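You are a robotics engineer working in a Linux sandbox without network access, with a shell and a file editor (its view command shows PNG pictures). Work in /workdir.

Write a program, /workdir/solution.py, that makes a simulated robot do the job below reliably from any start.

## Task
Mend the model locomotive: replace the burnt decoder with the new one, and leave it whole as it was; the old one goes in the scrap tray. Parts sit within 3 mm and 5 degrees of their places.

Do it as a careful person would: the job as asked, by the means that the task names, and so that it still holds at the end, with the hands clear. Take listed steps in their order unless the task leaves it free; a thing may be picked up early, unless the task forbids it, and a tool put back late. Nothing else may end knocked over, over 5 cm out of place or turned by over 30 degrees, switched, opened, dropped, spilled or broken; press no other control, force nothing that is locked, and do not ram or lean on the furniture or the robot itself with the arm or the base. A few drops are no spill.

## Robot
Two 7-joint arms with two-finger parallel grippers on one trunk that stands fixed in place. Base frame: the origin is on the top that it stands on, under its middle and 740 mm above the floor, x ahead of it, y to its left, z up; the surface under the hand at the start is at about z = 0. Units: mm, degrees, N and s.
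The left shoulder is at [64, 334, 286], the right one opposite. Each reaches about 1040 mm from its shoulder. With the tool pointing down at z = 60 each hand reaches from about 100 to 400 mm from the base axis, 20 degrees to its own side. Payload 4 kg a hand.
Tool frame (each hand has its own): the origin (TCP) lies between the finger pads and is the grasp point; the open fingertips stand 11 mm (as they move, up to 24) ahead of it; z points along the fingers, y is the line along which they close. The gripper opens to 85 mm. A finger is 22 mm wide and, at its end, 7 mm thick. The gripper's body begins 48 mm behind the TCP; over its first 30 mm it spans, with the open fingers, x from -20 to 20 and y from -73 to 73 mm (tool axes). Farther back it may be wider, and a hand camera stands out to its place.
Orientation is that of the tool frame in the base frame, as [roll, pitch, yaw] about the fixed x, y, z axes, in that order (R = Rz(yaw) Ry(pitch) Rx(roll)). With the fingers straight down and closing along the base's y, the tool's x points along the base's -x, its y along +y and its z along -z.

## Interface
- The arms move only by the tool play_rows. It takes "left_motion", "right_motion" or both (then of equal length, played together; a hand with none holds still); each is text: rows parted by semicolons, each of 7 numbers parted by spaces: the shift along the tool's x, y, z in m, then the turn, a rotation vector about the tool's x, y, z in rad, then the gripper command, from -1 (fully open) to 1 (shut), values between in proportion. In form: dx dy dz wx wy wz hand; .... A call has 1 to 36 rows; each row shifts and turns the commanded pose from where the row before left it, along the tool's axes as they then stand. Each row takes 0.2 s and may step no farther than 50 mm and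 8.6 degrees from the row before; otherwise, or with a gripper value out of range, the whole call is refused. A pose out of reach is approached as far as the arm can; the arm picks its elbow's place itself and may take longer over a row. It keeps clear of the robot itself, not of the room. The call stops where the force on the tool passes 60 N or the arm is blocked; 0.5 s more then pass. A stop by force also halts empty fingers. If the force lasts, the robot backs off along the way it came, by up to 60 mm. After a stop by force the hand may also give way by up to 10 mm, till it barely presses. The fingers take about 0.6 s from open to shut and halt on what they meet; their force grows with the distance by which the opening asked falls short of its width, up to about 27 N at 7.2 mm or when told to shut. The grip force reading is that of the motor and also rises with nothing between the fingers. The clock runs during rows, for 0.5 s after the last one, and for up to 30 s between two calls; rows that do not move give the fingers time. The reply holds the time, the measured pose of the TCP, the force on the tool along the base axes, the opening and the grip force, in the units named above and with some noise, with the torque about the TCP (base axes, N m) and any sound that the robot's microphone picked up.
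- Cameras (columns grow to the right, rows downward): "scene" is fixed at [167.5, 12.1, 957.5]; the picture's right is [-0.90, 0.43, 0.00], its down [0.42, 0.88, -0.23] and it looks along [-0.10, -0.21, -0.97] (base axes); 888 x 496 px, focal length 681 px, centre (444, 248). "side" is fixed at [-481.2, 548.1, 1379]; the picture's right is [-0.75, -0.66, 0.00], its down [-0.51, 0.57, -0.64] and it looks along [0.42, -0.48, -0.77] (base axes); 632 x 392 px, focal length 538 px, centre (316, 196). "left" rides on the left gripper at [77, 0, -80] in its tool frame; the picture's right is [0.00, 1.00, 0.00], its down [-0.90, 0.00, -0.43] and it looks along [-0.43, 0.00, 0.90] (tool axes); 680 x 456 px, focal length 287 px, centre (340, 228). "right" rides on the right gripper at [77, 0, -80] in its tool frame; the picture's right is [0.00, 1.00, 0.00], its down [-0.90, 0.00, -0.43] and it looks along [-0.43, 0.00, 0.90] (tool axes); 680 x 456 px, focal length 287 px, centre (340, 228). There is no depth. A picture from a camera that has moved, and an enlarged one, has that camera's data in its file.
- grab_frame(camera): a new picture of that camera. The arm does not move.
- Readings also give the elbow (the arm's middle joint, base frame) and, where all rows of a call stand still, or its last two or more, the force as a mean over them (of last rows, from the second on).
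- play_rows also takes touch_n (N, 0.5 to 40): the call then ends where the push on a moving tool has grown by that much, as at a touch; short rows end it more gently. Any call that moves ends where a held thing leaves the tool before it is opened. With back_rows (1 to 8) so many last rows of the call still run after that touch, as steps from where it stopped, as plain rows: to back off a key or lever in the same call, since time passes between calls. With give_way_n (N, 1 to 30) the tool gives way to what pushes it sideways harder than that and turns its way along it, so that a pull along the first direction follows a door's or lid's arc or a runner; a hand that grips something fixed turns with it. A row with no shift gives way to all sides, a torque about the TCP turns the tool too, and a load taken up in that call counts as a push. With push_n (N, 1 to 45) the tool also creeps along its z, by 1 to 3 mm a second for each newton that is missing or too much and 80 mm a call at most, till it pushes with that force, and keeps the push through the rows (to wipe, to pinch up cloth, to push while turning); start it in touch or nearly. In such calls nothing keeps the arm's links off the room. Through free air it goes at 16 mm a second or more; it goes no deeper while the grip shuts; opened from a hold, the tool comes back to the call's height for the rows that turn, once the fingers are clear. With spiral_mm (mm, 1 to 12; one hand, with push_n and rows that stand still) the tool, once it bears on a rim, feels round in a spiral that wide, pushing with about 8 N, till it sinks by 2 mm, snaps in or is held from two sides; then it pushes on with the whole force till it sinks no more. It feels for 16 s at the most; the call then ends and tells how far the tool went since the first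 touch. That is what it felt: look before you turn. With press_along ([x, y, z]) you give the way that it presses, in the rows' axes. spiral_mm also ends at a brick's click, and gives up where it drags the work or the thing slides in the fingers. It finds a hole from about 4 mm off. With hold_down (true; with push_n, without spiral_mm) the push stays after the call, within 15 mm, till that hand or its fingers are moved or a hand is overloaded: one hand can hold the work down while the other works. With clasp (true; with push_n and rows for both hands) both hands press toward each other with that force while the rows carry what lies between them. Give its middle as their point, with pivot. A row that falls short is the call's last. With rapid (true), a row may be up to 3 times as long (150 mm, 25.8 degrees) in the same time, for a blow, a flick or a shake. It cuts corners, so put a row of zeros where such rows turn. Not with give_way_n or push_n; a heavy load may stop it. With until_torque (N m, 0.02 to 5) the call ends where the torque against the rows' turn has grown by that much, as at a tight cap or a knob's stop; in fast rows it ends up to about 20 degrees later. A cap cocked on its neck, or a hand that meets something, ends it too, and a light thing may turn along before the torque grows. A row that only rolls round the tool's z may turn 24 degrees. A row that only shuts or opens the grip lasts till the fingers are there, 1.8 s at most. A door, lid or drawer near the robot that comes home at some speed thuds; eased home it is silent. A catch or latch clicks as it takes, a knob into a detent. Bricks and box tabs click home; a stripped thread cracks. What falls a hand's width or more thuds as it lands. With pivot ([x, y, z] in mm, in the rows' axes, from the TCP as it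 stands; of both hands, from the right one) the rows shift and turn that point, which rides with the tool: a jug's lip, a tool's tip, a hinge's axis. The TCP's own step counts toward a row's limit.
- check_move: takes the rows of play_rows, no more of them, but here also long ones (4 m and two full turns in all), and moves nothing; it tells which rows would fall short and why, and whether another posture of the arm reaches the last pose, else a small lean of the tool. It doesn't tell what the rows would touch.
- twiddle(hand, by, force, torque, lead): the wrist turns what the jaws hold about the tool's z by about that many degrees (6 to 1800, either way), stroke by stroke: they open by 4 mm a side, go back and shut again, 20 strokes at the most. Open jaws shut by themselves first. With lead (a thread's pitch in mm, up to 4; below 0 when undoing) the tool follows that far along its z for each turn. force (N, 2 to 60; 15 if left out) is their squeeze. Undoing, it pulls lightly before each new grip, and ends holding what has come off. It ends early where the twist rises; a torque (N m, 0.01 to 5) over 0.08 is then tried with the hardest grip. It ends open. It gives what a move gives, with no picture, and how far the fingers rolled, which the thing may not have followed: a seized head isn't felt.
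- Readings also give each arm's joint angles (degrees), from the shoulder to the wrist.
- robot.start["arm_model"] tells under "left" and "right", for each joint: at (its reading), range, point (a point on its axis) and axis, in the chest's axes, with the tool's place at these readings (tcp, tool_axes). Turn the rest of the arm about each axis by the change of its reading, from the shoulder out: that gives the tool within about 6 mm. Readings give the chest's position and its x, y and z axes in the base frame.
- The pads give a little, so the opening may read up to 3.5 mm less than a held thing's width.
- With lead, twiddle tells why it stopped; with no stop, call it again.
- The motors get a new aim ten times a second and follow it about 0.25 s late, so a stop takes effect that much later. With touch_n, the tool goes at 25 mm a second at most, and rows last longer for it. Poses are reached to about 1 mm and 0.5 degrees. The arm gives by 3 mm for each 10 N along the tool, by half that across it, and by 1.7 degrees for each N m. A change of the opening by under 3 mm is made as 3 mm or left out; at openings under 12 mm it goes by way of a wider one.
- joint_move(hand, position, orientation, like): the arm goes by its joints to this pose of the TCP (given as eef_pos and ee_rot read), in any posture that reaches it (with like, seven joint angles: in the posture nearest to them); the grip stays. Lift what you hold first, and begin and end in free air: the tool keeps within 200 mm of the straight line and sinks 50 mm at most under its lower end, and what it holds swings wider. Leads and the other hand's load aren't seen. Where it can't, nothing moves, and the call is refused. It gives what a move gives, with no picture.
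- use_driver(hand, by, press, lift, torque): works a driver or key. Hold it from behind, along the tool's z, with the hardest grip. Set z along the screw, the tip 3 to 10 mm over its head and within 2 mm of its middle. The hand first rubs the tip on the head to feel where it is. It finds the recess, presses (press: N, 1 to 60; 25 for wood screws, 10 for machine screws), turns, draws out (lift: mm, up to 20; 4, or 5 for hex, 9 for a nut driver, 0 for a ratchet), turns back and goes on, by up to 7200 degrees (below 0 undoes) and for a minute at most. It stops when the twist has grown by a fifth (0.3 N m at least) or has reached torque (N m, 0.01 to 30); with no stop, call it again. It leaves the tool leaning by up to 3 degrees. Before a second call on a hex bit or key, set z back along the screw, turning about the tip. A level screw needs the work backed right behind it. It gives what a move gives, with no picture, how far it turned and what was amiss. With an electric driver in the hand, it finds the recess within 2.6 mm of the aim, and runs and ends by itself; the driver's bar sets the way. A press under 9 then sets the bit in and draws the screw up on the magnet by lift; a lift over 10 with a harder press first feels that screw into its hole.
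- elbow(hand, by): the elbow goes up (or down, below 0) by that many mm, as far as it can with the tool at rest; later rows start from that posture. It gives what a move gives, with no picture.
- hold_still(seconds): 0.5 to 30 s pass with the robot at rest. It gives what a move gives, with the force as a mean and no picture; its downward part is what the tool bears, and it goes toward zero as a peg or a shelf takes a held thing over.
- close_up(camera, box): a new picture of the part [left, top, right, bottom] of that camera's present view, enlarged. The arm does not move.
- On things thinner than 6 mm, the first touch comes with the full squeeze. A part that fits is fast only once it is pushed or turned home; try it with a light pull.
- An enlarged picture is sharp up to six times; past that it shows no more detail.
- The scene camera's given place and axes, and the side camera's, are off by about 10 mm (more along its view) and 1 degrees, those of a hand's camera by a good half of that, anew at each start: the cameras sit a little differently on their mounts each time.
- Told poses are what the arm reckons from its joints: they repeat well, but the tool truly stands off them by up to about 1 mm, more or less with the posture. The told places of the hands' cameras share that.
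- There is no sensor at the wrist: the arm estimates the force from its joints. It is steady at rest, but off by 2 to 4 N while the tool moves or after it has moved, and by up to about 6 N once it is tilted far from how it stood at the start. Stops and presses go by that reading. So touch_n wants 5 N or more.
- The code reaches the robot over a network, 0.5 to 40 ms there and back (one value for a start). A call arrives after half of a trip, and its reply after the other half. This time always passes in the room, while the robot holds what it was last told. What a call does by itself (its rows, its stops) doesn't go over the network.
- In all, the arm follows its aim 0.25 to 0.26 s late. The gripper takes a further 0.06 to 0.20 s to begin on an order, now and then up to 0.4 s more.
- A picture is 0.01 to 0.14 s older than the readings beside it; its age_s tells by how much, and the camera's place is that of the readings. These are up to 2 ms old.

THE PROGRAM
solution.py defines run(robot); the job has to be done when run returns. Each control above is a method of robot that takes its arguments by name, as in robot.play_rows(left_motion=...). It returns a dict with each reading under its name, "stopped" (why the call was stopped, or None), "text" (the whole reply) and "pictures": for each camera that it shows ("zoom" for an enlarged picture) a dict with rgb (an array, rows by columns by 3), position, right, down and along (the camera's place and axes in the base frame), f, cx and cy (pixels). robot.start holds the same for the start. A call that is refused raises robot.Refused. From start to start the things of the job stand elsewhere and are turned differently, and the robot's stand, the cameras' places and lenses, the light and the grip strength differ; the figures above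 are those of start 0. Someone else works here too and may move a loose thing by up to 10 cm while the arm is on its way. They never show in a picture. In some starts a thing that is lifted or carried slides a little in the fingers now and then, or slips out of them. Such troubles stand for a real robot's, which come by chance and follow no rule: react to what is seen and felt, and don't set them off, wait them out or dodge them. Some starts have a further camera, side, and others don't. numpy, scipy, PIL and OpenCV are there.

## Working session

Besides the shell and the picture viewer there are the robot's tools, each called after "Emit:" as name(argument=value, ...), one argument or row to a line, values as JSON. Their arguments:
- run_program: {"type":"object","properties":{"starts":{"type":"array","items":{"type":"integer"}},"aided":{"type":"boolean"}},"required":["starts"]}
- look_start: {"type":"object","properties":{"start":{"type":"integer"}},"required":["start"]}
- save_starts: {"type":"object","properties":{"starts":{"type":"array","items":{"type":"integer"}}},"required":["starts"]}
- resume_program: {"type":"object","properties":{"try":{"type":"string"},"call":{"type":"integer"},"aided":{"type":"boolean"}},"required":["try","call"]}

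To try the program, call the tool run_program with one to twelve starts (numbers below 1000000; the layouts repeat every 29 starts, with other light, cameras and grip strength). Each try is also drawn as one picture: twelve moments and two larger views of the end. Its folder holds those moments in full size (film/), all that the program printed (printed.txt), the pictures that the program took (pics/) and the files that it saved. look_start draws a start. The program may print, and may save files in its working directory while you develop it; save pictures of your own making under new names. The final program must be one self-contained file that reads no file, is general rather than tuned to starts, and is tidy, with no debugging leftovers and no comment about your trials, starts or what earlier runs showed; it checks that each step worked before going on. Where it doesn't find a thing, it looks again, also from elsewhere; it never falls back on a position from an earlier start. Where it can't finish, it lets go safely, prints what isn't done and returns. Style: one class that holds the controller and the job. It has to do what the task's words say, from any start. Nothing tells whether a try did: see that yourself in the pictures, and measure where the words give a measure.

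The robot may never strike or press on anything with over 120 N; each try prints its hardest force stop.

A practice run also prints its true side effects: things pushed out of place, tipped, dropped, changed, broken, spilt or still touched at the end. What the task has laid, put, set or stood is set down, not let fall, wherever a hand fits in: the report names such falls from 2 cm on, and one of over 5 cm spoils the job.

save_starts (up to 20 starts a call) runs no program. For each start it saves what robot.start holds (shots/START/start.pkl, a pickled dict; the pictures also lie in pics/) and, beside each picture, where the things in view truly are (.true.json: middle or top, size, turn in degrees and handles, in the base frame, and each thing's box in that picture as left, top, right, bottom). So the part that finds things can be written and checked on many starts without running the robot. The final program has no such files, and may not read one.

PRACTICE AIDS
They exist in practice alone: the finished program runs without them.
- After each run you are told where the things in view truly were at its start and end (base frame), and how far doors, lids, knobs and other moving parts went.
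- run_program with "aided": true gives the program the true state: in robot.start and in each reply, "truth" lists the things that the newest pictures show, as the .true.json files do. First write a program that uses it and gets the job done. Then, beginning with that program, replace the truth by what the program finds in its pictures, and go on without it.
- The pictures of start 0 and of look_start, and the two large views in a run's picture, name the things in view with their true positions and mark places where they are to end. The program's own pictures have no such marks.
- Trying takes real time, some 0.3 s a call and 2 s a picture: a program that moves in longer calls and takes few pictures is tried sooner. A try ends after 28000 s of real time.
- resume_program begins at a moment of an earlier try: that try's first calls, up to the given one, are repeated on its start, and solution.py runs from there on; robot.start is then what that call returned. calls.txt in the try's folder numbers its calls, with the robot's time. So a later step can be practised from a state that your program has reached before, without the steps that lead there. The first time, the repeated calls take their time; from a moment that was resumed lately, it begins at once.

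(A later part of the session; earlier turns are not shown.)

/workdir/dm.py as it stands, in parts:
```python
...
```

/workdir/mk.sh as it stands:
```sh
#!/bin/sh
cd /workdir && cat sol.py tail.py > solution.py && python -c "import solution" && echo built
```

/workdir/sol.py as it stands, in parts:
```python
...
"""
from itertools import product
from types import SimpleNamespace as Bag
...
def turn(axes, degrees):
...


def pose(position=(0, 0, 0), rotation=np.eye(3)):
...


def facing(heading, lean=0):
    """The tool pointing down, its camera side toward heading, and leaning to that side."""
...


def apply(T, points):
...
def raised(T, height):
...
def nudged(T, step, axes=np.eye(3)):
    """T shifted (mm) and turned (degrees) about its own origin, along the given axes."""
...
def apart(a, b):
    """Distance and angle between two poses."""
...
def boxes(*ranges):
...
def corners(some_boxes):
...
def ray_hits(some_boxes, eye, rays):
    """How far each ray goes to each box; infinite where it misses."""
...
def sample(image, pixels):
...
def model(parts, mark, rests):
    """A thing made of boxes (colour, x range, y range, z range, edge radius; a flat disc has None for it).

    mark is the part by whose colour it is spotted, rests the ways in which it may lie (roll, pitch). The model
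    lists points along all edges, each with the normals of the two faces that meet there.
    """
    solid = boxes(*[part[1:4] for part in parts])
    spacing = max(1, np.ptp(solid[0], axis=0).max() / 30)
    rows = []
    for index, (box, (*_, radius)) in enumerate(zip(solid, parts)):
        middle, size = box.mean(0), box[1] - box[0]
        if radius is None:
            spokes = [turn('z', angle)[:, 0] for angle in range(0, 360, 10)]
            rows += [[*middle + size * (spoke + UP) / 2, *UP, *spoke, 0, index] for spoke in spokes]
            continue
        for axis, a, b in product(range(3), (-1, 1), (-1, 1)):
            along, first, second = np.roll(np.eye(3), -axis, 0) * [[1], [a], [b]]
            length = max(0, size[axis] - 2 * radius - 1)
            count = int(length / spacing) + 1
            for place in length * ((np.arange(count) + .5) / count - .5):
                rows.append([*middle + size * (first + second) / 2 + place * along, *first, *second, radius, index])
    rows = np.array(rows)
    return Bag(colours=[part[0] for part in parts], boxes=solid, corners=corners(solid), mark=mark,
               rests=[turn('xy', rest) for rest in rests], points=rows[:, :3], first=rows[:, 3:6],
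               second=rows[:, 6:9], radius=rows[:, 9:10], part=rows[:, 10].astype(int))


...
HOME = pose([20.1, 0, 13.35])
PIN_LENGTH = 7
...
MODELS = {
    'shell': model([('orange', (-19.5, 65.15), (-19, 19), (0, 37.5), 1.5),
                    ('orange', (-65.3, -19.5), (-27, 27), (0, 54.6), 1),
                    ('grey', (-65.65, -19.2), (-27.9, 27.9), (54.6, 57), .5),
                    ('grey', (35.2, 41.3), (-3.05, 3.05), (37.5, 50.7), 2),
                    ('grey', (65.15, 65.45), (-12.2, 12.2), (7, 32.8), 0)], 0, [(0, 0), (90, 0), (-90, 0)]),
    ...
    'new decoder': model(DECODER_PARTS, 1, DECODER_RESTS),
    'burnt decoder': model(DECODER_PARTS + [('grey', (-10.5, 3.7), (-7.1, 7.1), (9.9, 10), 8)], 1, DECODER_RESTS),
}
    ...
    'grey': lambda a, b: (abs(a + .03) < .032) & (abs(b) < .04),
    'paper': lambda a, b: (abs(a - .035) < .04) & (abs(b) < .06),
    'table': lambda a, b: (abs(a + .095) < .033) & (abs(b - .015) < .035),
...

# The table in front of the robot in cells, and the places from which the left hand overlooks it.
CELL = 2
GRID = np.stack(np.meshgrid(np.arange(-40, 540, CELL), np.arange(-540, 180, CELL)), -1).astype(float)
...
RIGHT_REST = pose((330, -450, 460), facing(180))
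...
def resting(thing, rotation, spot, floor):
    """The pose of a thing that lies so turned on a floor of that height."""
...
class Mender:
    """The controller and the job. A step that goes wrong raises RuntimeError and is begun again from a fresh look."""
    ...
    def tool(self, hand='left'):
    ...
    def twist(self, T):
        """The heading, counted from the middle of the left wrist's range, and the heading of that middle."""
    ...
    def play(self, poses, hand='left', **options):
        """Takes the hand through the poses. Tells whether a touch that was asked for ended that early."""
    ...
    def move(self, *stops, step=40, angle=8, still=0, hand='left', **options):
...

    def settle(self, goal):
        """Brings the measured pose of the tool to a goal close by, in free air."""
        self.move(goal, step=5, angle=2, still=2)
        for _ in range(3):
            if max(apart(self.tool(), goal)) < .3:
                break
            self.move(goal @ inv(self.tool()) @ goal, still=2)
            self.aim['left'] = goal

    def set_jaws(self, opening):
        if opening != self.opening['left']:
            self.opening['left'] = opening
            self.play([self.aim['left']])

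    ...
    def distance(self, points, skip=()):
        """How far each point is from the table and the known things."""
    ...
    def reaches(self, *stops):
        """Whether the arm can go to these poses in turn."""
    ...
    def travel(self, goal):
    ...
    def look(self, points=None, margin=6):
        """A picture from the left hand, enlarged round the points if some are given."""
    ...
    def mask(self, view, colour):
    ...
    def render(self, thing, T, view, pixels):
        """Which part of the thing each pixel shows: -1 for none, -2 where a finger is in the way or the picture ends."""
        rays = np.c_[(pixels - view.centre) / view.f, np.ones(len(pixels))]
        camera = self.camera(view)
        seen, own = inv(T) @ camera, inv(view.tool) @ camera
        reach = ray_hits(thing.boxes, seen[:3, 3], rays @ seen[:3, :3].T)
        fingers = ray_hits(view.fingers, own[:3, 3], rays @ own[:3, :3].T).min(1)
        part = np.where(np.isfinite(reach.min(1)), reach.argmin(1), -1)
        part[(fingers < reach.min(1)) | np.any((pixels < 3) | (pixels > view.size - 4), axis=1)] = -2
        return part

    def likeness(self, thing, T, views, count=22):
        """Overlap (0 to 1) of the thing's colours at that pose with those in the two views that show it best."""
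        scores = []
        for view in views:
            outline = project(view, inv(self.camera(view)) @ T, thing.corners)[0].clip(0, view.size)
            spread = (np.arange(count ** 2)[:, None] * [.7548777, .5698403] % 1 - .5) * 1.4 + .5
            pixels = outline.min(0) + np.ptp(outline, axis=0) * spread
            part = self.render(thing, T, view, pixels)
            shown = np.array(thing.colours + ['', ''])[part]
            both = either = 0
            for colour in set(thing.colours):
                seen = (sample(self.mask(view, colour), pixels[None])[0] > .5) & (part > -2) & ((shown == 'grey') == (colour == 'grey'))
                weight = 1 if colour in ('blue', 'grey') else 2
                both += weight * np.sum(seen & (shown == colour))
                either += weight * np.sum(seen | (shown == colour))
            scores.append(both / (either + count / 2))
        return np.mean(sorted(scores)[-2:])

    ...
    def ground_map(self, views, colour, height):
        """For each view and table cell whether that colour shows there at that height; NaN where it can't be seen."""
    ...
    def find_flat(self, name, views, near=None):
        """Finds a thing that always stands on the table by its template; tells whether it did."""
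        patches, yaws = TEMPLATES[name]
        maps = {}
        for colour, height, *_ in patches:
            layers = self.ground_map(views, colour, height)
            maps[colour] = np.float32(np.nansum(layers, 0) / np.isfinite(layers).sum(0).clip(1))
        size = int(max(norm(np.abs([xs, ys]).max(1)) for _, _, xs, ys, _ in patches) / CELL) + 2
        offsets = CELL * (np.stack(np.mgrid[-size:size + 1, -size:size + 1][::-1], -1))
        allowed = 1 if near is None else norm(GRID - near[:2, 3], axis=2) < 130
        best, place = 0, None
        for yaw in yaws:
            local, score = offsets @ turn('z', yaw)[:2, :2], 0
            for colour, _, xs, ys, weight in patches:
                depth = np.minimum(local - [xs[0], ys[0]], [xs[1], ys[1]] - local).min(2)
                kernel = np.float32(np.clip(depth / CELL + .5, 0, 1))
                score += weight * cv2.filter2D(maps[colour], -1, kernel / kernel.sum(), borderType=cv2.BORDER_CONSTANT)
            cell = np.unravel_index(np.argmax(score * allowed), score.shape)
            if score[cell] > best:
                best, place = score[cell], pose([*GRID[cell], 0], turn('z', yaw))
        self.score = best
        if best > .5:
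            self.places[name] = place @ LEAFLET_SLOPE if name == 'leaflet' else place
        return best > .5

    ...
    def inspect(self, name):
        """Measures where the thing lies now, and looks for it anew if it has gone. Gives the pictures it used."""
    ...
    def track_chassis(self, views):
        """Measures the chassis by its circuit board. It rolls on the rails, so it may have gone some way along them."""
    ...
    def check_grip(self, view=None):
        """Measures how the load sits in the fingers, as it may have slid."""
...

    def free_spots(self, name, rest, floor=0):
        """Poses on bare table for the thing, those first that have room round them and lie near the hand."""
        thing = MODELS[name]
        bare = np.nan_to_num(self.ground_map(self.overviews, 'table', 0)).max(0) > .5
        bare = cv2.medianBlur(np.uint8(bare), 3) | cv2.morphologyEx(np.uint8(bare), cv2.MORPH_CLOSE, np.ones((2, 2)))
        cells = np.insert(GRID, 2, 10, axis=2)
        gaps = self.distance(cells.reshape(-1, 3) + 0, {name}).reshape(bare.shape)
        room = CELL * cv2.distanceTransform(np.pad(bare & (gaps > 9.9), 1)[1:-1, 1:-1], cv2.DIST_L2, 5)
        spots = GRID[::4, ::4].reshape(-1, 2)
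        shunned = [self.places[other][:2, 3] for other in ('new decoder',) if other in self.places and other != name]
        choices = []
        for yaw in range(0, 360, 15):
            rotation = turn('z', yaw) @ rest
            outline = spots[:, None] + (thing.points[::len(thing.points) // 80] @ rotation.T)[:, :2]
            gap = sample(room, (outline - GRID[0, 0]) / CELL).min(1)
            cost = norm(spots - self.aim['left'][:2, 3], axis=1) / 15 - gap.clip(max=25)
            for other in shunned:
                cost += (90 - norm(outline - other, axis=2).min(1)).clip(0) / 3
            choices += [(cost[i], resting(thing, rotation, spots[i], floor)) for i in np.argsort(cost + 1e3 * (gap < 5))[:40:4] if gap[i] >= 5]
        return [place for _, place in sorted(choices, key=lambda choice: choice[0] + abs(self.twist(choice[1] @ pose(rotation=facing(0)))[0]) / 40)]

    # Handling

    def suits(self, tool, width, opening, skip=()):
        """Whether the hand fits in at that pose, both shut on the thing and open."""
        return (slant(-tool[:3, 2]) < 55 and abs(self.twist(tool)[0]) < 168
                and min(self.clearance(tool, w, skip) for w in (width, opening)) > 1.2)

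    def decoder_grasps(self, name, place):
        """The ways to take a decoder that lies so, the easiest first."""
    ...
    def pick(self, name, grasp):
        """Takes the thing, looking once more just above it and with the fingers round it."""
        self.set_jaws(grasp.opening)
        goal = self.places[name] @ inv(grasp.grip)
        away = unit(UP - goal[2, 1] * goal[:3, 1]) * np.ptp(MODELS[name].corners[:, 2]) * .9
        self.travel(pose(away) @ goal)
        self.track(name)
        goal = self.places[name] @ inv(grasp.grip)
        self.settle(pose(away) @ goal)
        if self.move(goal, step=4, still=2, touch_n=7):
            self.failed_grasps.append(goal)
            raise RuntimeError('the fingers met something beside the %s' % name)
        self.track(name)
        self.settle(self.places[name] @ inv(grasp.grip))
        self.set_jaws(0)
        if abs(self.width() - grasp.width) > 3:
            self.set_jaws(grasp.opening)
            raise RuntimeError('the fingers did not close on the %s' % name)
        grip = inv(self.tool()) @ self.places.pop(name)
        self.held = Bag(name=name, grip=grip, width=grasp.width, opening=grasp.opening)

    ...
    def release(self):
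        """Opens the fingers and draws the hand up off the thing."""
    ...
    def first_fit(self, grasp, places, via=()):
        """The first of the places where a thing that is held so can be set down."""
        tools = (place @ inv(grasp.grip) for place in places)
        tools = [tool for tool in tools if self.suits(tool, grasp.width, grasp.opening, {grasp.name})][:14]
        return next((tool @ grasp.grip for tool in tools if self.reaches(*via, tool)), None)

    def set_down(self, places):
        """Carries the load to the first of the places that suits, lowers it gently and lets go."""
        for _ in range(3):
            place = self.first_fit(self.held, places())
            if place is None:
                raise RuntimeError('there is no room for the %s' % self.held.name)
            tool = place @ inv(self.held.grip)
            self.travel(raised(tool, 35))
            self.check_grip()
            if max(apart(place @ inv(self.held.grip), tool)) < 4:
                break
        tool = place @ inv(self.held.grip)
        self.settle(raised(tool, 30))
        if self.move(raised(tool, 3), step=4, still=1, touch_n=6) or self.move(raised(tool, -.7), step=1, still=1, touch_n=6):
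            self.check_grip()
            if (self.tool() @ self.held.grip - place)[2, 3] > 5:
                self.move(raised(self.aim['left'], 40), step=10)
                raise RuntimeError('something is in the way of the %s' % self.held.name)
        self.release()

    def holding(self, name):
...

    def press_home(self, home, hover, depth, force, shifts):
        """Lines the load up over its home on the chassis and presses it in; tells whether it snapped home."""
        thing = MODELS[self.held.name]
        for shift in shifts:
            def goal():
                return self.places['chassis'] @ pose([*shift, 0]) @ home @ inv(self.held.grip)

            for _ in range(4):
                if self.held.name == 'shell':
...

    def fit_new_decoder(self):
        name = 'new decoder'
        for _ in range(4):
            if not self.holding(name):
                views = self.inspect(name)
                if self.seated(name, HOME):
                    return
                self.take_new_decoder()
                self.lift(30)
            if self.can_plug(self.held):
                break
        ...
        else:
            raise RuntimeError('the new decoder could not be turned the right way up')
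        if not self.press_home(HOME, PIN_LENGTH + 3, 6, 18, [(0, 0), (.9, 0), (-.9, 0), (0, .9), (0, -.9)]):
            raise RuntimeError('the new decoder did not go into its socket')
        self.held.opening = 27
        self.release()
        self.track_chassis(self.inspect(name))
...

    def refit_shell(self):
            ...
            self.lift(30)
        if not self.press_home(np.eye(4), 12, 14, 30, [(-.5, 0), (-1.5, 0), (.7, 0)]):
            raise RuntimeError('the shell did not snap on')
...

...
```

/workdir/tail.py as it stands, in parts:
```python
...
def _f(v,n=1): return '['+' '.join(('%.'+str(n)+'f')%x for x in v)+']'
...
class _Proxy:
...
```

```bash
cd /workdir && cat > x1.py <<'E'

def run(robot):
    P=_Proxy(robot); M=Mender(P); rng=np.random.default_rng(1)
    M.move(RIGHT_REST, hand='right'); M.reading=P.elbow(hand='right',by=150)
    G=pose((180,-240,135),facing(270)); M.set_jaws(55); M.move(raised(G,150),G,still=2); out=[]
    def err(T): 
        E=M.tool(); return _f(np.r_[E[:3,3]-T[:3,3],Rotation.from_matrix(E[:3,:3]@T[:3,:3].T).as_rotvec(degrees=True)],1)
    out.append('arrive '+err(G))
    for i in range(3): M.reading=P.hold_still(seconds=1); out.append('  hold '+err(G))
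    for i in range(6):
        d=np.r_[rng.uniform(-1,1,3),0,0,0]; T=nudged(G,d); M.move(T); s='step '+_f(d[:3])+' '+err(T)
        M.move(T,still=4); s+=' still4 '+err(T)
        M.move(T,still=10); s+=' still10 '+err(T); out.append(s)
    for h,step in ((10,10),(10,2),(4,1)):
      for i in range(4):
        d=np.r_[rng.uniform(-1,1,2),0,0,0,0]; T=nudged(G,d); M.move(raised(T,h)); M.move(T,step=step); s='down%d/%d '%(h,step)+_f(d[:3])+' '+err(T)
        M.move(T,still=4); s+=' still4 '+err(T); out.append(s)
    for r in (2,1):
      for i in range(4):
        d=np.r_[rng.uniform(-1,1,3),0,0,0]; T=nudged(G,d)
        M.play([nudged(T,np.r_[np.array([1,1,1])*r*(-.6)**k,0,0,0]) for k in range(5) for _ in range(2)]+[T]*2); out.append('dither%d '%r+_f(d[:3])+' '+err(T))
    open('x.txt','w').write('\n'.join(out)+'\n'); open('log.txt','w').write('\n'.join(_LOG)+'\n')
E
cat sol.py tail.py x1.py > solution.py
```

```text
(no output)
```

Emit:
run_program(
  starts=[8],
  aided=true,
)

```text
start 8: the program ran to its end; ended at 104 s after 69 calls; force stops 0; side effects: none; picture: runs/016_start8/film.png
truly, at the start (base frame, mm): new decoder middle [245.0, -342.0, 10.0], turned -95.0 degrees; locomotive shell middle [180.0, -220.0, 79.0], turned -90.0 degrees; scrap top [72.0, -115.0, 4.0], turned 13.0 degrees; locomotive leaflet middle [418.0, -267.0, 133.0], turned -86.0 degrees; locomotive chassis middle [180.0, -220.0, 46.0], turned -90.0 degrees; wiring chart middle [469.0, 295.0, 145.0], turned -90.0 degrees; scrap tray middle [72.0, -115.0, 11.0], turned 13.0 degrees; antistatic pad middle [160.0, -55.0, 6.0], turned -90.0 degrees
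truly, at the end (base frame, mm): new decoder middle [245.0, -342.0, 10.0], turned -95.0 degrees; locomotive shell middle [180.0, -220.0, 79.0], turned -90.0 degrees; scrap top [72.0, -115.0, 4.0], turned 13.0 degrees; locomotive chassis middle [180.0, -220.0, 46.0], turned -90.0 degrees; scrap tray middle [72.0, -115.0, 11.0], turned 13.0 degrees; antistatic pad middle [160.0, -55.0, 6.0], turned -90.0 degrees; locomotive leaflet middle [418.0, -267.0, 133.0], turned -86.0 degrees; blue plug middle [179.0, 80.0, 7.0], turned -90.0 degrees; blue lead middle [65.0, 109.0, 3.0]; blue plug middle [179.0, 138.0, 7.0], turned -90.0 degrees
```

```bash
cd /workdir && cat runs/016_start8/x.txt
```

```text
arrive [0.5 -0.4 0.0 0.0 0.2 -0.1]
  hold [0.5 -0.3 0.3 -0.1 0.2 -0.1]
  hold [0.5 -0.3 0.3 -0.1 0.2 -0.1]
  hold [0.5 -0.3 0.3 -0.1 0.2 -0.1]
step [0.0 0.9 -0.7] [0.2 0.2 -0.1 -0.1 0.2 -0.1] still4 [0.2 0.2 -0.2 -0.1 0.2 -0.1] still10 [0.2 0.2 -0.2 -0.1 0.2 -0.1]
step [0.9 -0.4 -0.2] [0.5 0.2 -0.0 -0.1 0.2 -0.1] still4 [0.4 0.2 -0.0 -0.1 0.2 -0.1] still10 [0.4 0.2 -0.0 -0.1 0.2 -0.1]
step [0.7 -0.2 0.1] [0.7 0.4 0.4 0.0 0.2 -0.1] still4 [0.7 0.3 0.6 -0.1 0.2 -0.1] still10 [0.7 0.3 0.6 -0.1 0.2 -0.1]
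step [-0.9 0.5 0.1] [0.1 -0.0 0.7 -0.1 0.2 -0.1] still4 [0.3 -0.1 0.4 -0.1 0.2 -0.1] still10 [0.3 -0.1 0.5 -0.1 0.2 -0.1]
step [-0.3 0.6 -0.4] [-0.3 -0.2 1.0 -0.1 0.2 -0.1] still4 [-0.3 -0.2 1.0 -0.1 0.2 -0.1] still10 [-0.3 -0.2 1.0 -0.1 0.2 -0.1]
step [-0.1 -0.7 -0.2] [0.5 0.4 0.6 -0.1 0.2 -0.1] still4 [0.4 0.4 0.6 -0.1 0.2 -0.1] still10 [0.4 0.4 0.6 -0.1 0.2 -0.1]
down10/10 [-0.6 -0.5 0.0] [0.2 -0.1 0.1 -0.1 0.2 -0.1] still4 [0.2 -0.1 0.3 -0.1 0.2 -0.1]
down10/10 [0.5 -0.4 0.0] [0.5 0.1 0.0 0.0 0.2 -0.1] still4 [0.5 0.2 0.4 -0.1 0.2 -0.1]
down10/10 [-0.0 1.0 0.0] [0.6 -0.3 -0.4 -0.1 0.2 -0.1] still4 [0.6 -0.2 -0.1 -0.1 0.2 -0.1]
down10/10 [0.9 0.4 0.0] [0.2 0.3 0.4 -0.1 0.2 -0.1] still4 [0.3 0.3 0.6 -0.1 0.2 -0.1]
down10/2 [0.1 -0.4 0.0] [0.3 -0.3 0.2 -0.1 0.2 -0.1] still4 [0.3 -0.3 0.3 -0.1 0.2 -0.1]
down10/2 [-0.7 0.9 0.0] [0.3 0.2 -0.6 0.0 0.2 -0.1] still4 [0.4 0.1 -0.1 -0.1 0.2 -0.1]
down10/2 [0.0 -0.8 0.0] [0.5 -0.0 -0.8 -0.1 0.2 -0.1] still4 [0.5 -0.0 -0.4 -0.1 0.2 -0.1]
down10/2 [0.2 0.6 0.0] [0.5 0.1 -1.0 0.0 0.2 -0.1] still4 [0.6 0.1 -0.6 -0.1 0.2 -0.1]
down4/1 [0.2 0.8 0.0] [0.4 -0.1 -0.4 0.0 0.2 -0.1] still4 [0.4 -0.2 -0.2 -0.1 0.2 -0.1]
down4/1 [-0.9 0.1 0.0] [0.0 0.3 -0.5 -0.1 0.2 -0.1] still4 [0.1 0.2 -0.3 -0.1 0.2 -0.1]
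down4/1 [-0.1 -0.9 0.0] [0.3 -0.1 -0.4 -0.1 0.2 -0.1] still4 [0.3 -0.1 -0.2 -0.1 0.2 -0.1]
down4/1 [0.3 0.7 0.0] [1.0 -0.0 -0.7 0.0 0.2 -0.1] still4 [1.0 -0.0 -0.5 -0.1 0.2 -0.1]
dither2 [0.2 -0.5 0.7] [0.8 0.4 -0.3 -0.1 0.2 -0.1]
dither2 [0.0 0.0 0.5] [0.6 0.1 -0.3 -0.1 0.2 -0.1]
dither2 [-0.7 0.6 0.4] [0.5 -0.0 -0.7 -0.1 0.2 -0.1]
dither2 [0.6 -0.6 0.6] [0.1 0.1 -0.6 -0.1 0.2 -0.1]
dither1 [-0.6 -0.8 0.7] [-0.2 -0.7 -0.9 -0.1 0.2 -0.1]
dither1 [0.7 0.8 -0.1] [-0.0 -0.5 -0.7 -0.1 0.2 -0.1]
dither1 [-0.5 -1.0 0.3] [0.2 -0.1 -0.8 -0.1 0.2 -0.1]
dither1 [0.4 0.7 -0.4] [0.3 -0.3 -0.8 -0.1 0.2 -0.1]
```

```bash
cd /workdir && python dm.py 3 014_start8:b1,b2,b3,b4,b5,n1 && python -c "
import cv2;a=cv2.imread('v/t.png');cv2.imwrite('v/t.png',cv2.resize(a,None,fx=.7,fy=.7,interpolation=cv2.INTER_AREA))"
```

```text
(no output)
```

View /workdir/v/t.png

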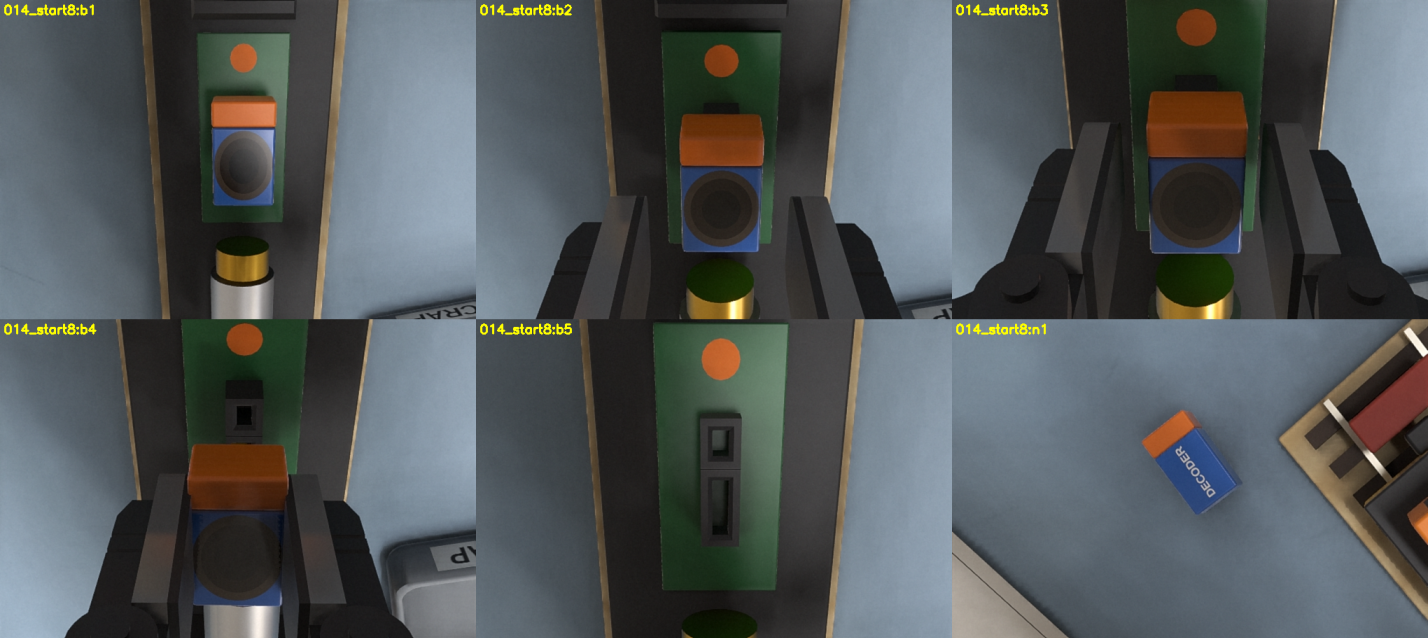

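```bash
cd /workdir && python - <<'E'
s=open('sol.py').read()
def rep(a,b,n=1):
    global s
    assert s.count(a)>=1,a
    s=s.replace(a,b)
def between(a,b,new):
    global s
    i=s.index(a); j=s.index(b,i); s=s[:i]+new+s[j:]
rep("""corners=corners(solid), mark=mark,
""","""corners=corners(solid), mark=mark,
               discs=[index for index, part in enumerate(parts) if part[4] is None],
""")
rep("('grey', (-10.5, 3.7), (-7.1, 7.1), (9.9, 10), 8)","('sooty', (-11.8, 5), (-8.4, 8.4), (9.9, 10), None)")
rep("""    'paper': lambda""","""    'sooty': lambda a, b: (abs(a - .06) < .12) & (abs(b) < .06),
    'paper': lambda""")
rep("""
# The table in front""","""DULL = ('grey', 'sooty')

# The table in front""")
rep("""        reach = ray_hits(thing.boxes, seen[:3, 3], rays @ seen[:3, :3].T)
""","""        reach = ray_hits(thing.boxes, seen[:3, 3], rays @ seen[:3, :3].T)
        for index in thing.discs:
            low, high = thing.boxes[index, :, :2]
            hits = apply(seen, rays * reach[:, [index]].clip(max=1e4))[:, :2]
            reach[norm((2 * hits - low - high) / (high - low), axis=1) > 1, index] = np.inf
""")
between("            for colour in set(thing.colours):\n                seen","                both +=","""            for colour in set(thing.colours):
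                counts = shown == colour if colour in DULL else (part > -2) & ~np.isin(shown, DULL)
                seen = (sample(self.mask(view, colour), pixels[None])[0] > .5) & counts
                weight = 2 if colour in ('orange', 'gold') else 1
""")
between("    def settle(","    def set_jaws",'''    def settle(self, goal, tolerance=.5):
        """Brings the tool to a goal close by, in free air, correcting for the friction in the joints."""
        self.move(goal, step=5, angle=2, still=2)
        for _ in range(6):
            miss = (goal - self.tool())[:3, 3]
            if norm(miss * [1, 1, .3]) < tolerance:
                break
            self.move(pose(.7 * miss) @ self.aim['left'], still=1)

''')
rep("        self.score = best\n","")
between("    def free_spots(","    # Handling",'''    def free_spots(self, name, rest):
        """Poses for the thing on bare table, the roomiest and handiest first; one to each patch and yaw."""
        thing = MODELS[name]
        bare = cv2.medianBlur(np.uint8(np.nan_to_num(self.ground_map(self.overviews, 'table', 0)).max(0) > .5), 3)
        bare &= self.distance(np.insert(GRID, 2, 10, axis=2).reshape(-1, 3), {name}).reshape(bare.shape) > 9.9
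        room = CELL * cv2.distanceTransform(bare, cv2.DIST_L2, 5)
        spots = GRID[::4, ::4].reshape(-1, 2)
        patches = spots // 64 @ [100, 1]
        choices = []
        for yaw in range(0, 360, 15):
            rotation = turn('z', yaw) @ rest
            outline = spots[:, None] + (thing.points[::len(thing.points) // 80] @ rotation.T)[:, :2]
            gap = sample(room, (outline - GRID[0, 0]) / CELL).min(1)
            cost = norm(spots - self.aim['left'][:2, 3], axis=1) / 20 + norm(spots - self.shoulder, axis=1) / 15 - gap.clip(max=25)
            if name != 'new decoder' and 'new decoder' in self.places:
                cost += (90 - norm(outline - self.places['new decoder'][:2, 3], axis=2).min(1)).clip(0) / 3
            order = [i for i in np.argsort(cost) if gap[i] >= 5]
            for i in np.take(order, np.unique(patches[order], return_index=True)[1]) if order else ():
                place = resting(thing, rotation, spots[i], 0)
                choices.append((cost[i] + abs(self.twist(place @ pose(rotation=facing(0)))[0]) / 40, place))
        return [place for _, place in sorted(choices, key=lambda choice: choice[0])]

''')
between("        goal = self.places[name] @ inv(grasp.grip)\n        self.settle(pose(away) @ goal)","            self.failed_grasps.append","""        goal = self.places[name] @ inv(grasp.grip)
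        self.settle(pose(away) @ goal, .8)
        if self.move(pose(-away) @ self.aim['left'], step=4, still=2, touch_n=7):
""")
between("        tools = (place @ inv(grasp.grip) for place in places)","    def set_down",'''        tools = (place @ inv(grasp.grip) for place in places)
        tools = (tool for tool in tools if self.suits(tool, grasp.width, grasp.opening, {grasp.name}))
        return next((tool @ grasp.grip for tool in islice(tools, 30) if self.reaches(*via, tool)), None)

''')
rep("from itertools import product","from itertools import islice, product")
between("    def press_home(","    def fit_new_decoder",'''    def press_home(self, home, hover, force, shifts):
        """Lines the load up over its home on the chassis and presses it in, aiming a little aside if it won't go."""
        thing, board = MODELS[self.held.name], MODELS['chassis']
        for shift in shifts:
            for turn_number in range(5):
                view = self.look(np.r_[apply(self.tool() @ self.held.grip, thing.corners),
                                       apply(self.places['chassis'], board.corners)], 4)
                self.check_grip(view)
                if self.held.name != 'shell':
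                    self.track_chassis([view])
                goal = raised(self.places['chassis'] @ pose([*shift, 0]) @ home, hover)
                load = self.tool() @ self.held.grip
                if norm((goal - load)[:3, 3] * [1, 1, .3]) < .3 and apart(goal, load)[1] < 1:
                    break
                self.settle(goal @ inv(self.held.grip), .25)
            self.sounds, start = '', self.aim['left']
            self.move(raised(start, -hover - force / 3), step=.8, touch_n=force)
            if 'snap' in self.sounds:
                return
            self.move(start, step=2, still=2)
        raise RuntimeError('the %s did not snap home' % self.held.name)

''')
between("        if not self.press_home(HOME,","        self.held.opening = 27",'''        self.travel(raised(self.places['chassis'] @ HOME, PIN_LENGTH + 12) @ inv(self.held.grip))
        self.press_home(HOME, PIN_LENGTH + 2, 18, [(0, 0), (.9, 0), (-.9, 0), (0, .9), (0, -.9)])
''')
between("        if not self.press_home(np.eye(4)","        self.release()\n        self.inspect('shell')",'''        self.travel(self.places['chassis'] @ pose([-70, 0, 60]) @ inv(self.held.grip))
        self.track_chassis([self.look(apply(self.places['chassis'], MODELS['chassis'].corners), 10)])
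        for height in (60, 30):
            self.check_grip()
            self.travel(raised(self.places['chassis'], height) @ inv(self.held.grip))
        self.press_home(np.eye(4), 12, 30, [(-.5, 0), (-1.5, 0), (.7, 0)])
''')
open('sol.py','w').write(s)
E
./mk.sh
```

```text
built
```

Emit:
run_program(
  starts=[8],
  aided=true,
)

```text
start 8: the program ran to its end; ended at 305 s after 257 calls; force stops 0; side effects: none; picture: runs/017_start8/film.png
truly, at the start (base frame, mm): new decoder middle [245.0, -342.0, 10.0], turned -95.0 degrees; locomotive shell middle [180.0, -220.0, 79.0], turned -90.0 degrees; scrap top [72.0, -115.0, 4.0], turned 13.0 degrees; locomotive leaflet middle [418.0, -267.0, 133.0], turned -86.0 degrees; locomotive chassis middle [180.0, -220.0, 46.0], turned -90.0 degrees; wiring chart middle [469.0, 295.0, 145.0], turned -90.0 degrees; scrap tray middle [72.0, -115.0, 11.0], turned 13.0 degrees; antistatic pad middle [160.0, -55.0, 6.0], turned -90.0 degrees
truly, at the end (base frame, mm): new decoder middle [180.0, -240.0, 64.0], turned -90.0 degrees; locomotive shell middle [180.0, -219.0, 79.0], turned -90.0 degrees; burnt decoder middle [76.0, -121.0, 14.0], turned -78.0 degrees; scrap top [72.0, -115.0, 4.0], turned 13.0 degrees; locomotive chassis middle [180.0, -220.0, 46.0], turned -90.0 degrees; locomotive leaflet middle [418.0, -267.0, 133.0], turned -86.0 degrees; scrap tray middle [72.0, -115.0, 11.0], turned 13.0 degrees; antistatic pad middle [160.0, -55.0, 6.0], turned -90.0 degrees; blue plug middle [179.0, 80.0, 7.0], turned -90.0 degrees; blue lead middle [65.0, 109.0, 3.0]; blue plug middle [179.0, 138.0, 7.0], turned -90.0 degrees
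Done: finding the things
Done: taking the shell off
Done: putting the burnt decoder in the scrap tray
Done: plugging the new decoder in
Done: putting the shell back on
calls 257 checks 22 pics 54 sim 305 real 537 cpu 42
```

View /workdir/runs/017_start8/film.png

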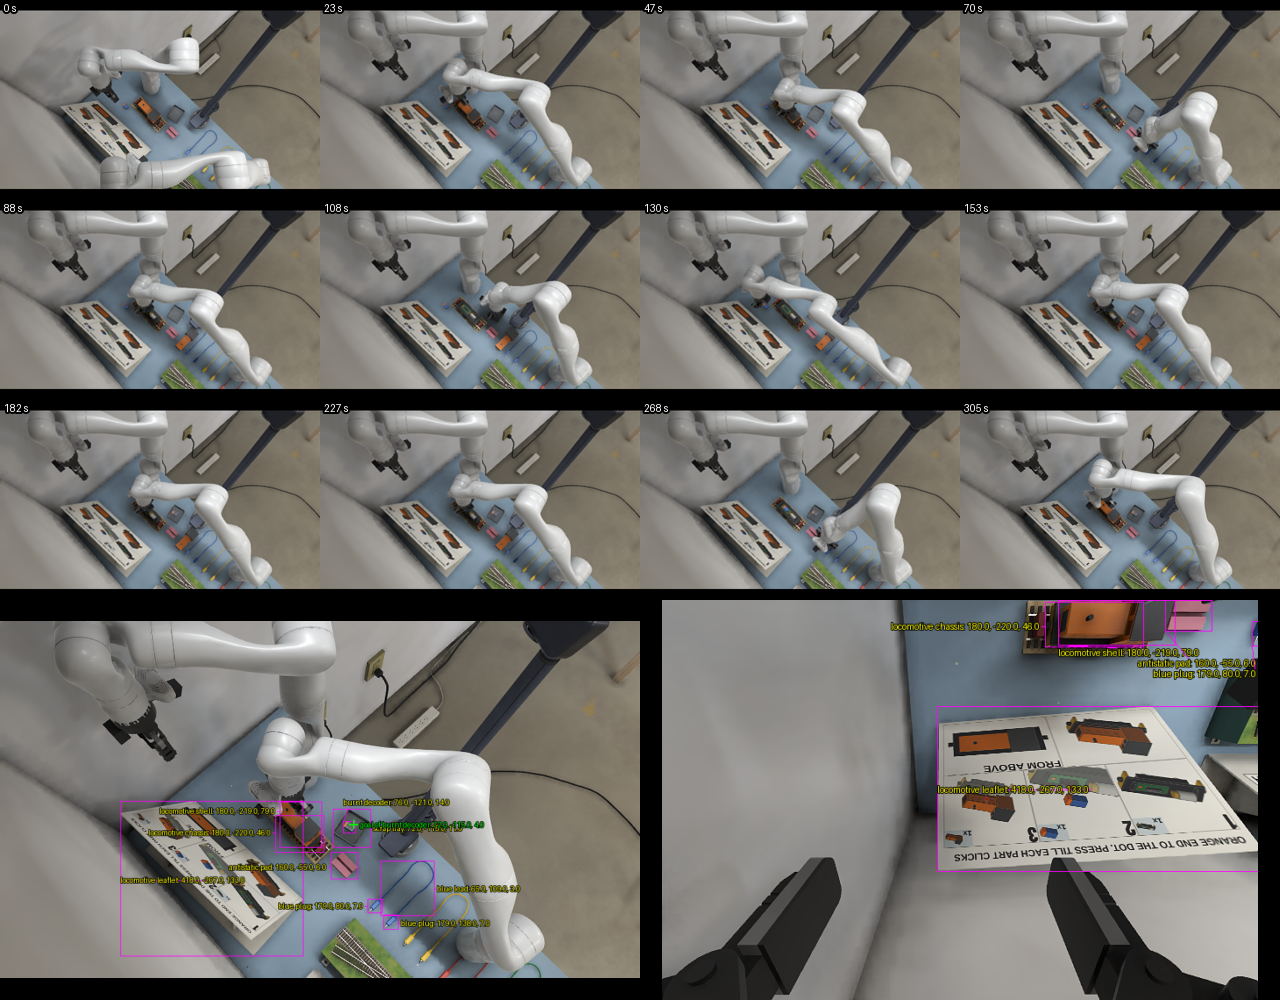

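```bash
cd /workdir && grep -E '^E|^##|heard|T[0-9]' runs/017_start8/log.txt | sed -n '10,200p' | sed 's/ truth / tr/; s/\.0,/,/g; s/\.0\]/]/g' | cut -c1-190
```

```text
E8 track shell [180.2 -220.6 51.0 -0.1 -0.0 -89.9] v[6] share 0.95 tr[180, -220, 79] y-90.0 t0
 21   t47 p15 [180.1 -223.9 79.4] [-180.0 0.0 -89.9] F[1.4 -0.2 1.2] w55.2 T7 
E9 track shell [180.5 -220.6 51.0 -0.1 0.1 -89.9] v[7] share 0.91 tr[180, -220, 79] y-90.0 t0
 30   t56 p7 [180.7 -223.6 87.9] [-180.0 0.0 -89.9] F[1.0 -0.6 -1.8] w38.0  heard: pop
E10 grip shell [181.5 -220.2 115.0 -0.1 0.3 -89.9] v[8] share 0.90 in hand [-3.2 -0.8 28.0 -0.1 -0.3 0] tr[181, -219, 144] y-90.0 t0
E11 grip shell [136.2 27.3 34.9 0.5 -0.2 -0.3] v[9] share 0.92 in hand [-3.3 0.2 28.3 0.1 -0.2 0.1] tr[135, 27, 64] y0.0 t1
 39   t67 p8 [139.0 28.3 31] [-180.0 0.0 0.3] F[0.3 -0.4 -1.5] w38.0 T6 
 40   t69 p5 [139.1 27.9 28] [-180.0 0.0 0.3] F[0.4 0.5 -0.3] w38.0 T6 
## Done: taking the shell off
E12 search burnt decoder [180.4 -240.2 64.1 -1.5 -0.4 -89.4] v[10, 11] like 0.84 cpu 4 tr[180, -240, 64] y-90.0 t0
E13 board chassis [180.7 -220.1 50.7 -0.4 -0.1 -90.1] v[10, 11] share 0.94 tr[180, -220, 46] y-90.0 t0
E14 track burnt decoder [180.8 -240.3 64.4 -0.2 0.1 -90.2] v[12] share 0.84 tr[180, -240, 64] y-90.0 t0
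 54   t88 p7 [180.9 -240.4 85.8] [179.9 0.3 -90.1] F[0.1 -1.1 1.1] w28.9 T7 
E15 track burnt decoder [180.7 -240.3 64.5 -0.2 0.1 -89.7] v[13] share 0.79 tr[180, -240, 64] y-90.0 t0
 59   t95 p12 [180.7 -246.4 94] [179.6 8.9 -89.9] F[-2.3 -1.3 1.2] w17.9  heard: pop
E16 grip burnt decoder [181.5 -242.0 97.0 -0.6 9.0 -90.1] v[14] share 0.73 in hand [-0.6 -0.7 21.9 -0.3 0.0 0.2] tr[181, -242, 97] y-90.0 t9
E17 flat tray [64.0 -116.0 0.0 0.0 0.0 102] v[15] True tr[72, -115, 11] y13.0 t0
E18 flat tray [76.0 -120.0 0.0 0.0 0.0 12] v[16] True tr[72, -115, 11] y13.0 t0
E19 grip burnt decoder [76.5 -121.0 48.5 -0.1 -0.3 -78.1] v[17] share 0.73 in hand [-0.2 -0.3 22.1 -0.5 0.4 0.1] tr[76, -121, 48] y-78.0 t0
 73   t108 p8 [75.8 -121.0 38.5] [-179.6 0.1 -78] F[0.7 0.1 1.8] w17.9 T6 
 74   t109 p5 [75.9 -121.5 35.9] [-179.6 0.0 -78] F[0.6 -0.3 2.5] w17.9 T6 
E20 search burnt decoder [76.0 -121.2 14.5 -0.5 -0.4 -77.7] v[18, 19] like 0.82 cpu 4 tr[76, -121, 14] y-78.0 t0
## Done: putting the burnt decoder in the scrap tray
E21 search new decoder [245.0 -343.1 10.0 -2.6 -0.5 -94.1] v[20, 21] like 0.87 cpu 3 tr[245, -342, 10] y-95.0 t0
E22 track new decoder [245.3 -343.1 10.0 -1.7 -0.3 -94] v[22] share 1.00 tr[245, -342, 10] y-95.0 t0
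 95   t136 p7 [246.1 -343.4 31.8] [178.3 -0.2 -94] F[-0.1 0.0 0.8] w30.0 T7 
E23 track new decoder [245.4 -343.4 10.2 -1.1 -0.6 -94] v[23] share 0.99 tr[245, -342, 10] y-95.0 t0
E24 grip new decoder [245.7 -341.8 40.1 -0.8 -0.2 -93.6] v[24] share 0.96 in hand [-1.9 -0.7 22.5 0.5 -0.4 -0.5] tr[246, -342, 41] y-95.0 t0
E25 grip new decoder [180.1 -241.4 83.5 -0.5 -0.5 -90.5] v[25] share 1.00 in hand [-1.2 -0.5 22.0 0.2 0.1 -0.1] tr[180, -241, 83] y-91.0 t0
E26 board chassis [180.8 -220.2 51.1 -0.4 -0.2 -89.8] v[25] share 0.83 tr[180, -220, 46] y-90.0 t0
E27 grip new decoder [181.4 -240.7 74.4 -0.2 -0.2 -89.8] v[26] share 0.99 in hand [-0.7 -0.7 21.2 0.5 -0.2 -0.3] tr[181, -240, 74] y-90.0 t0
E28 board chassis [180.7 -220.8 51.5 -0.4 -0.2 -89.8] v[26] share 0.90 tr[180, -220, 46] y-90.0 t0
E29 grip new decoder [180.4 -240.8 73.3 -0.1 -0.2 -89.8] v[27] share 1.00 in hand [-0.8 -0.5 21.6 0.6 -0.2 -0.3] tr[180, -240, 73] y-90.0 t0
E30 board chassis [180.7 -220.3 51.5 -0.4 -0.2 -89.9] v[27] share 0.88 tr[180, -220, 46] y-90.0 t0
E31 grip new decoder [181.3 -240.3 74.4 -0.1 -0.4 -89.8] v[28] share 1.00 in hand [-0.7 -0.7 21.3 0.6 -0.0 -0.3] tr[181, -239, 74] y-90.0 t0
E32 board chassis [180.8 -220.8 51.6 -0.3 -0.1 -89.7] v[28] share 0.90 tr[180, -220, 46] y-90.0 t0
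E33 grip new decoder [181.1 -240.7 74.5 -0.3 0.1 -89.7] v[29] share 1.00 in hand [-0.7 -0.6 21.3 0.7 -0.2 -0.4] tr[181, -240, 74] y-90.0 t0
E34 board chassis [180.6 -220.5 51.6 -0.3 -0.1 -89.8] v[29] share 0.87 tr[180, -220, 46] y-90.0 t0
134   t173 p19 [180.8 -241.8 91.9] [178.9 -0.1 -90.1] F[-0.6 1.0 2.6] w17.9 T18 stopped in row 19 (left hand): the force on the tool changed by as much as was asked; the commanded pose now l
E35 grip new decoder [180.8 -240.4 73.5 0.0 -0.4 -89.8] v[30] share 1.00 in hand [-0.7 -0.5 21.2 0.6 -0.1 -0.2] tr[181, -239, 73] y-90.0 t0
E36 board chassis [180.7 -220.4 51.5 -0.2 -0.1 -89.8] v[30] share 0.77 tr[180, -220, 46] y-90.0 t0
E37 grip new decoder [180.8 -241.5 73.4 -0.1 -0.2 -89.8] v[31] share 1.00 in hand [-0.7 -0.7 21.5 0.5 -0.3 -0.2] tr[180, -241, 73] y-90.0 t0
E38 board chassis [180.8 -220.9 51.7 -0.2 -0.0 -89.8] v[31] share 0.90 tr[180, -220, 46] y-90.0 t0
E39 grip new decoder [180.6 -242.1 74.3 -0.0 -0.4 -89.8] v[32] share 1.00 in hand [-0.7 -0.5 21.2 0.6 -0.1 -0.2] tr[180, -241, 74] y-90.0 t0
E40 board chassis [180.9 -220.5 51.7 -0.2 0.0 -90] v[32] share 0.87 tr[180, -220, 46] y-90.0 t0
E41 grip new decoder [181.2 -242.2 73.9 -0.0 -0.3 -89.8] v[33] share 1.00 in hand [-0.8 -0.4 21.5 0.6 -0.2 -0.2] tr[181, -241, 73] y-90.0 t0
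E42 board chassis [180.7 -220.5 51.7 -0.1 0.0 -89.7] v[33] share 0.75 tr[180, -220, 46] y-90.0 t0
E43 grip new decoder [181.0 -241.7 73.6 0.1 -0.3 -89.6] v[34] share 1.00 in hand [-0.8 -0.4 21.5 0.7 -0.2 -0.4] tr[181, -241, 73] y-90.0 t0
E44 board chassis [180.7 -220.9 51.8 -0.1 0.1 -89.8] v[34] share 0.89 tr[180, -220, 46] y-90.0 t0
168   t205 p19 [180.5 -242.9 92.6] [179.2 -0.4 -90.1] F[-1.6 0.4 2.5] w17.9 T18 stopped in row 18 (left hand): the force on the tool changed by as much as was asked; the commanded pose now l
E45 grip new decoder [181.9 -243.0 74.8 -0.1 0.0 -90.1] v[35] share 1.00 in hand [-0.6 -0.7 21.3 0.8 -0.1 -0.4] tr[182, -242, 74] y-90.0 t0
E46 board chassis [180.8 -220.6 51.8 -0.1 0.1 -89.8] v[35] share 0.81 tr[180, -220, 46] y-90.0 t0
E47 grip new decoder [179.7 -239.8 73.8 -0.3 0.1 -90.3] v[36] share 1.00 in hand [-1.1 -0.6 21.4 0.6 -0.2 -0.2] tr[179, -239, 73] y-90.0 t0
E48 board chassis [180.8 -220.5 51.9 -0.1 0.1 -89.8] v[36] share 0.82 tr[180, -220, 46] y-90.0 t0
E49 grip new decoder [180.9 -239.7 74.7 -0.3 0.0 -90.3] v[37] share 1.00 in hand [-1.2 -0.6 21.3 0.6 -0.1 -0.2] tr[181, -239, 74] y-90.0 t0
E50 board chassis [180.6 -220.7 52.0 -0.1 0.2 -89.9] v[37] share 0.87 tr[180, -220, 46] y-90.0 t0
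E51 grip new decoder [180.5 -240.2 74.0 0.1 0.6 -90.1] v[38] share 1.00 in hand [-0.9 -0.3 21.4 0.7 -0.2 -0.4] tr[180, -239, 73] y-90.0 t0
E52 board chassis [180.6 -220.6 52.0 -0.1 0.2 -90.1] v[38] share 0.83 tr[180, -220, 46] y-90.0 t0
E53 grip new decoder [181.4 -239.8 73.9 -0.1 0.3 -90.3] v[39] share 1.00 in hand [-0.6 -0.5 21.4 0.5 -0.0 -0.1] tr[181, -239, 73] y-90.0 t0
E54 board chassis [180.7 -220.7 51.9 -0.1 0.3 -89.9] v[39] share 0.90 tr[180, -220, 46] y-90.0 t0
201   t235 p19 [180.3 -241.5 85.8] [179.5 0.0 -89.9] F[0.8 1.8 8.5] w17.9 T18 heard: snap
E55 search new decoder [180.5 -240.3 63.9 -0.7 -0.4 -89.6] v[40, 41] like 0.86 cpu 4 tr[181, -240, 64] y-90.0 t0
E56 board chassis [180.7 -220.4 50.8 -0.5 0.3 -90.2] v[40, 41] share 0.93 tr[180, -220, 46] y-90.0 t0
## Done: plugging the new decoder in
E57 search shell [135.7 28.0 -0.0 0.9 0.2 0.2] v[42, 43] like 0.89 cpu 3 tr[135, 28, 29] y0.0 t0
E58 track shell [135.7 27.6 -0.0 0.2 0.1 0.3] v[44] share 0.92 tr[135, 28, 29] y0.0 t0
224   t267 p15 [139.1 27.1 28.6] [-179.5 -0.1 0.3] F[0.0 0.3 0.2] w54.9 T7 
E59 track shell [135.7 27.5 0.1 0.0 0.1 0.3] v[45] share 0.94 tr[135, 28, 29] y0.0 t0
E60 grip shell [136.1 27.5 30.4 0.3 0.1 0.3] v[46] share 0.92 in hand [-3.0 0.4 27.7 0.2 0.1 -0.1] tr[135, 28, 59] y0.0 t0
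E61 board chassis [180.9 -220.4 50.3 -0.5 0.3 -90.1] v[47] share 1.00 tr[180, -220, 46] y-90.0 t0
E62 grip shell [183.3 -152.1 112.0 -0.5 0.4 -90.3] v[48] share 0.90 in hand [-2.8 -0.4 27.5 0.1 0.0 0] tr[183, -151, 141] y-90.0 t0
E63 grip shell [181.7 -221.4 110.7 -0.6 0.4 -90.3] v[49] share 0.92 in hand [-3.1 -0.8 27.3 0.1 -0.0 -0] tr[182, -220, 139] y-90.0 t0
E64 grip shell [181.5 -222.0 80.4 -0.5 0.3 -90.3] v[50] share 0.86 in hand [-2.6 -0.7 27.6 0.2 0.1 -0] tr[181, -221, 109] y-90.0 t0
E65 grip shell [181.0 -220.1 61.7 -0.6 0.2 -90.3] v[51] share 0.90 in hand [-2.8 -0.5 27.4 0.1 0.2 -0] tr[181, -219, 90] y-90.0 t1
247   t296 p28 [180.5 -223.7 78.3] [179.7 0.2 -90.3] F[-2.1 3.6 19.3] w38.0 T30 heard: snap
E66 search shell [180.6 -220.3 51.1 0.3 0.1 -90.2] v[52, 53] like 0.91 cpu 0 tr[180, -219, 79] y-90.0 t0
## Done: putting the shell back on
```

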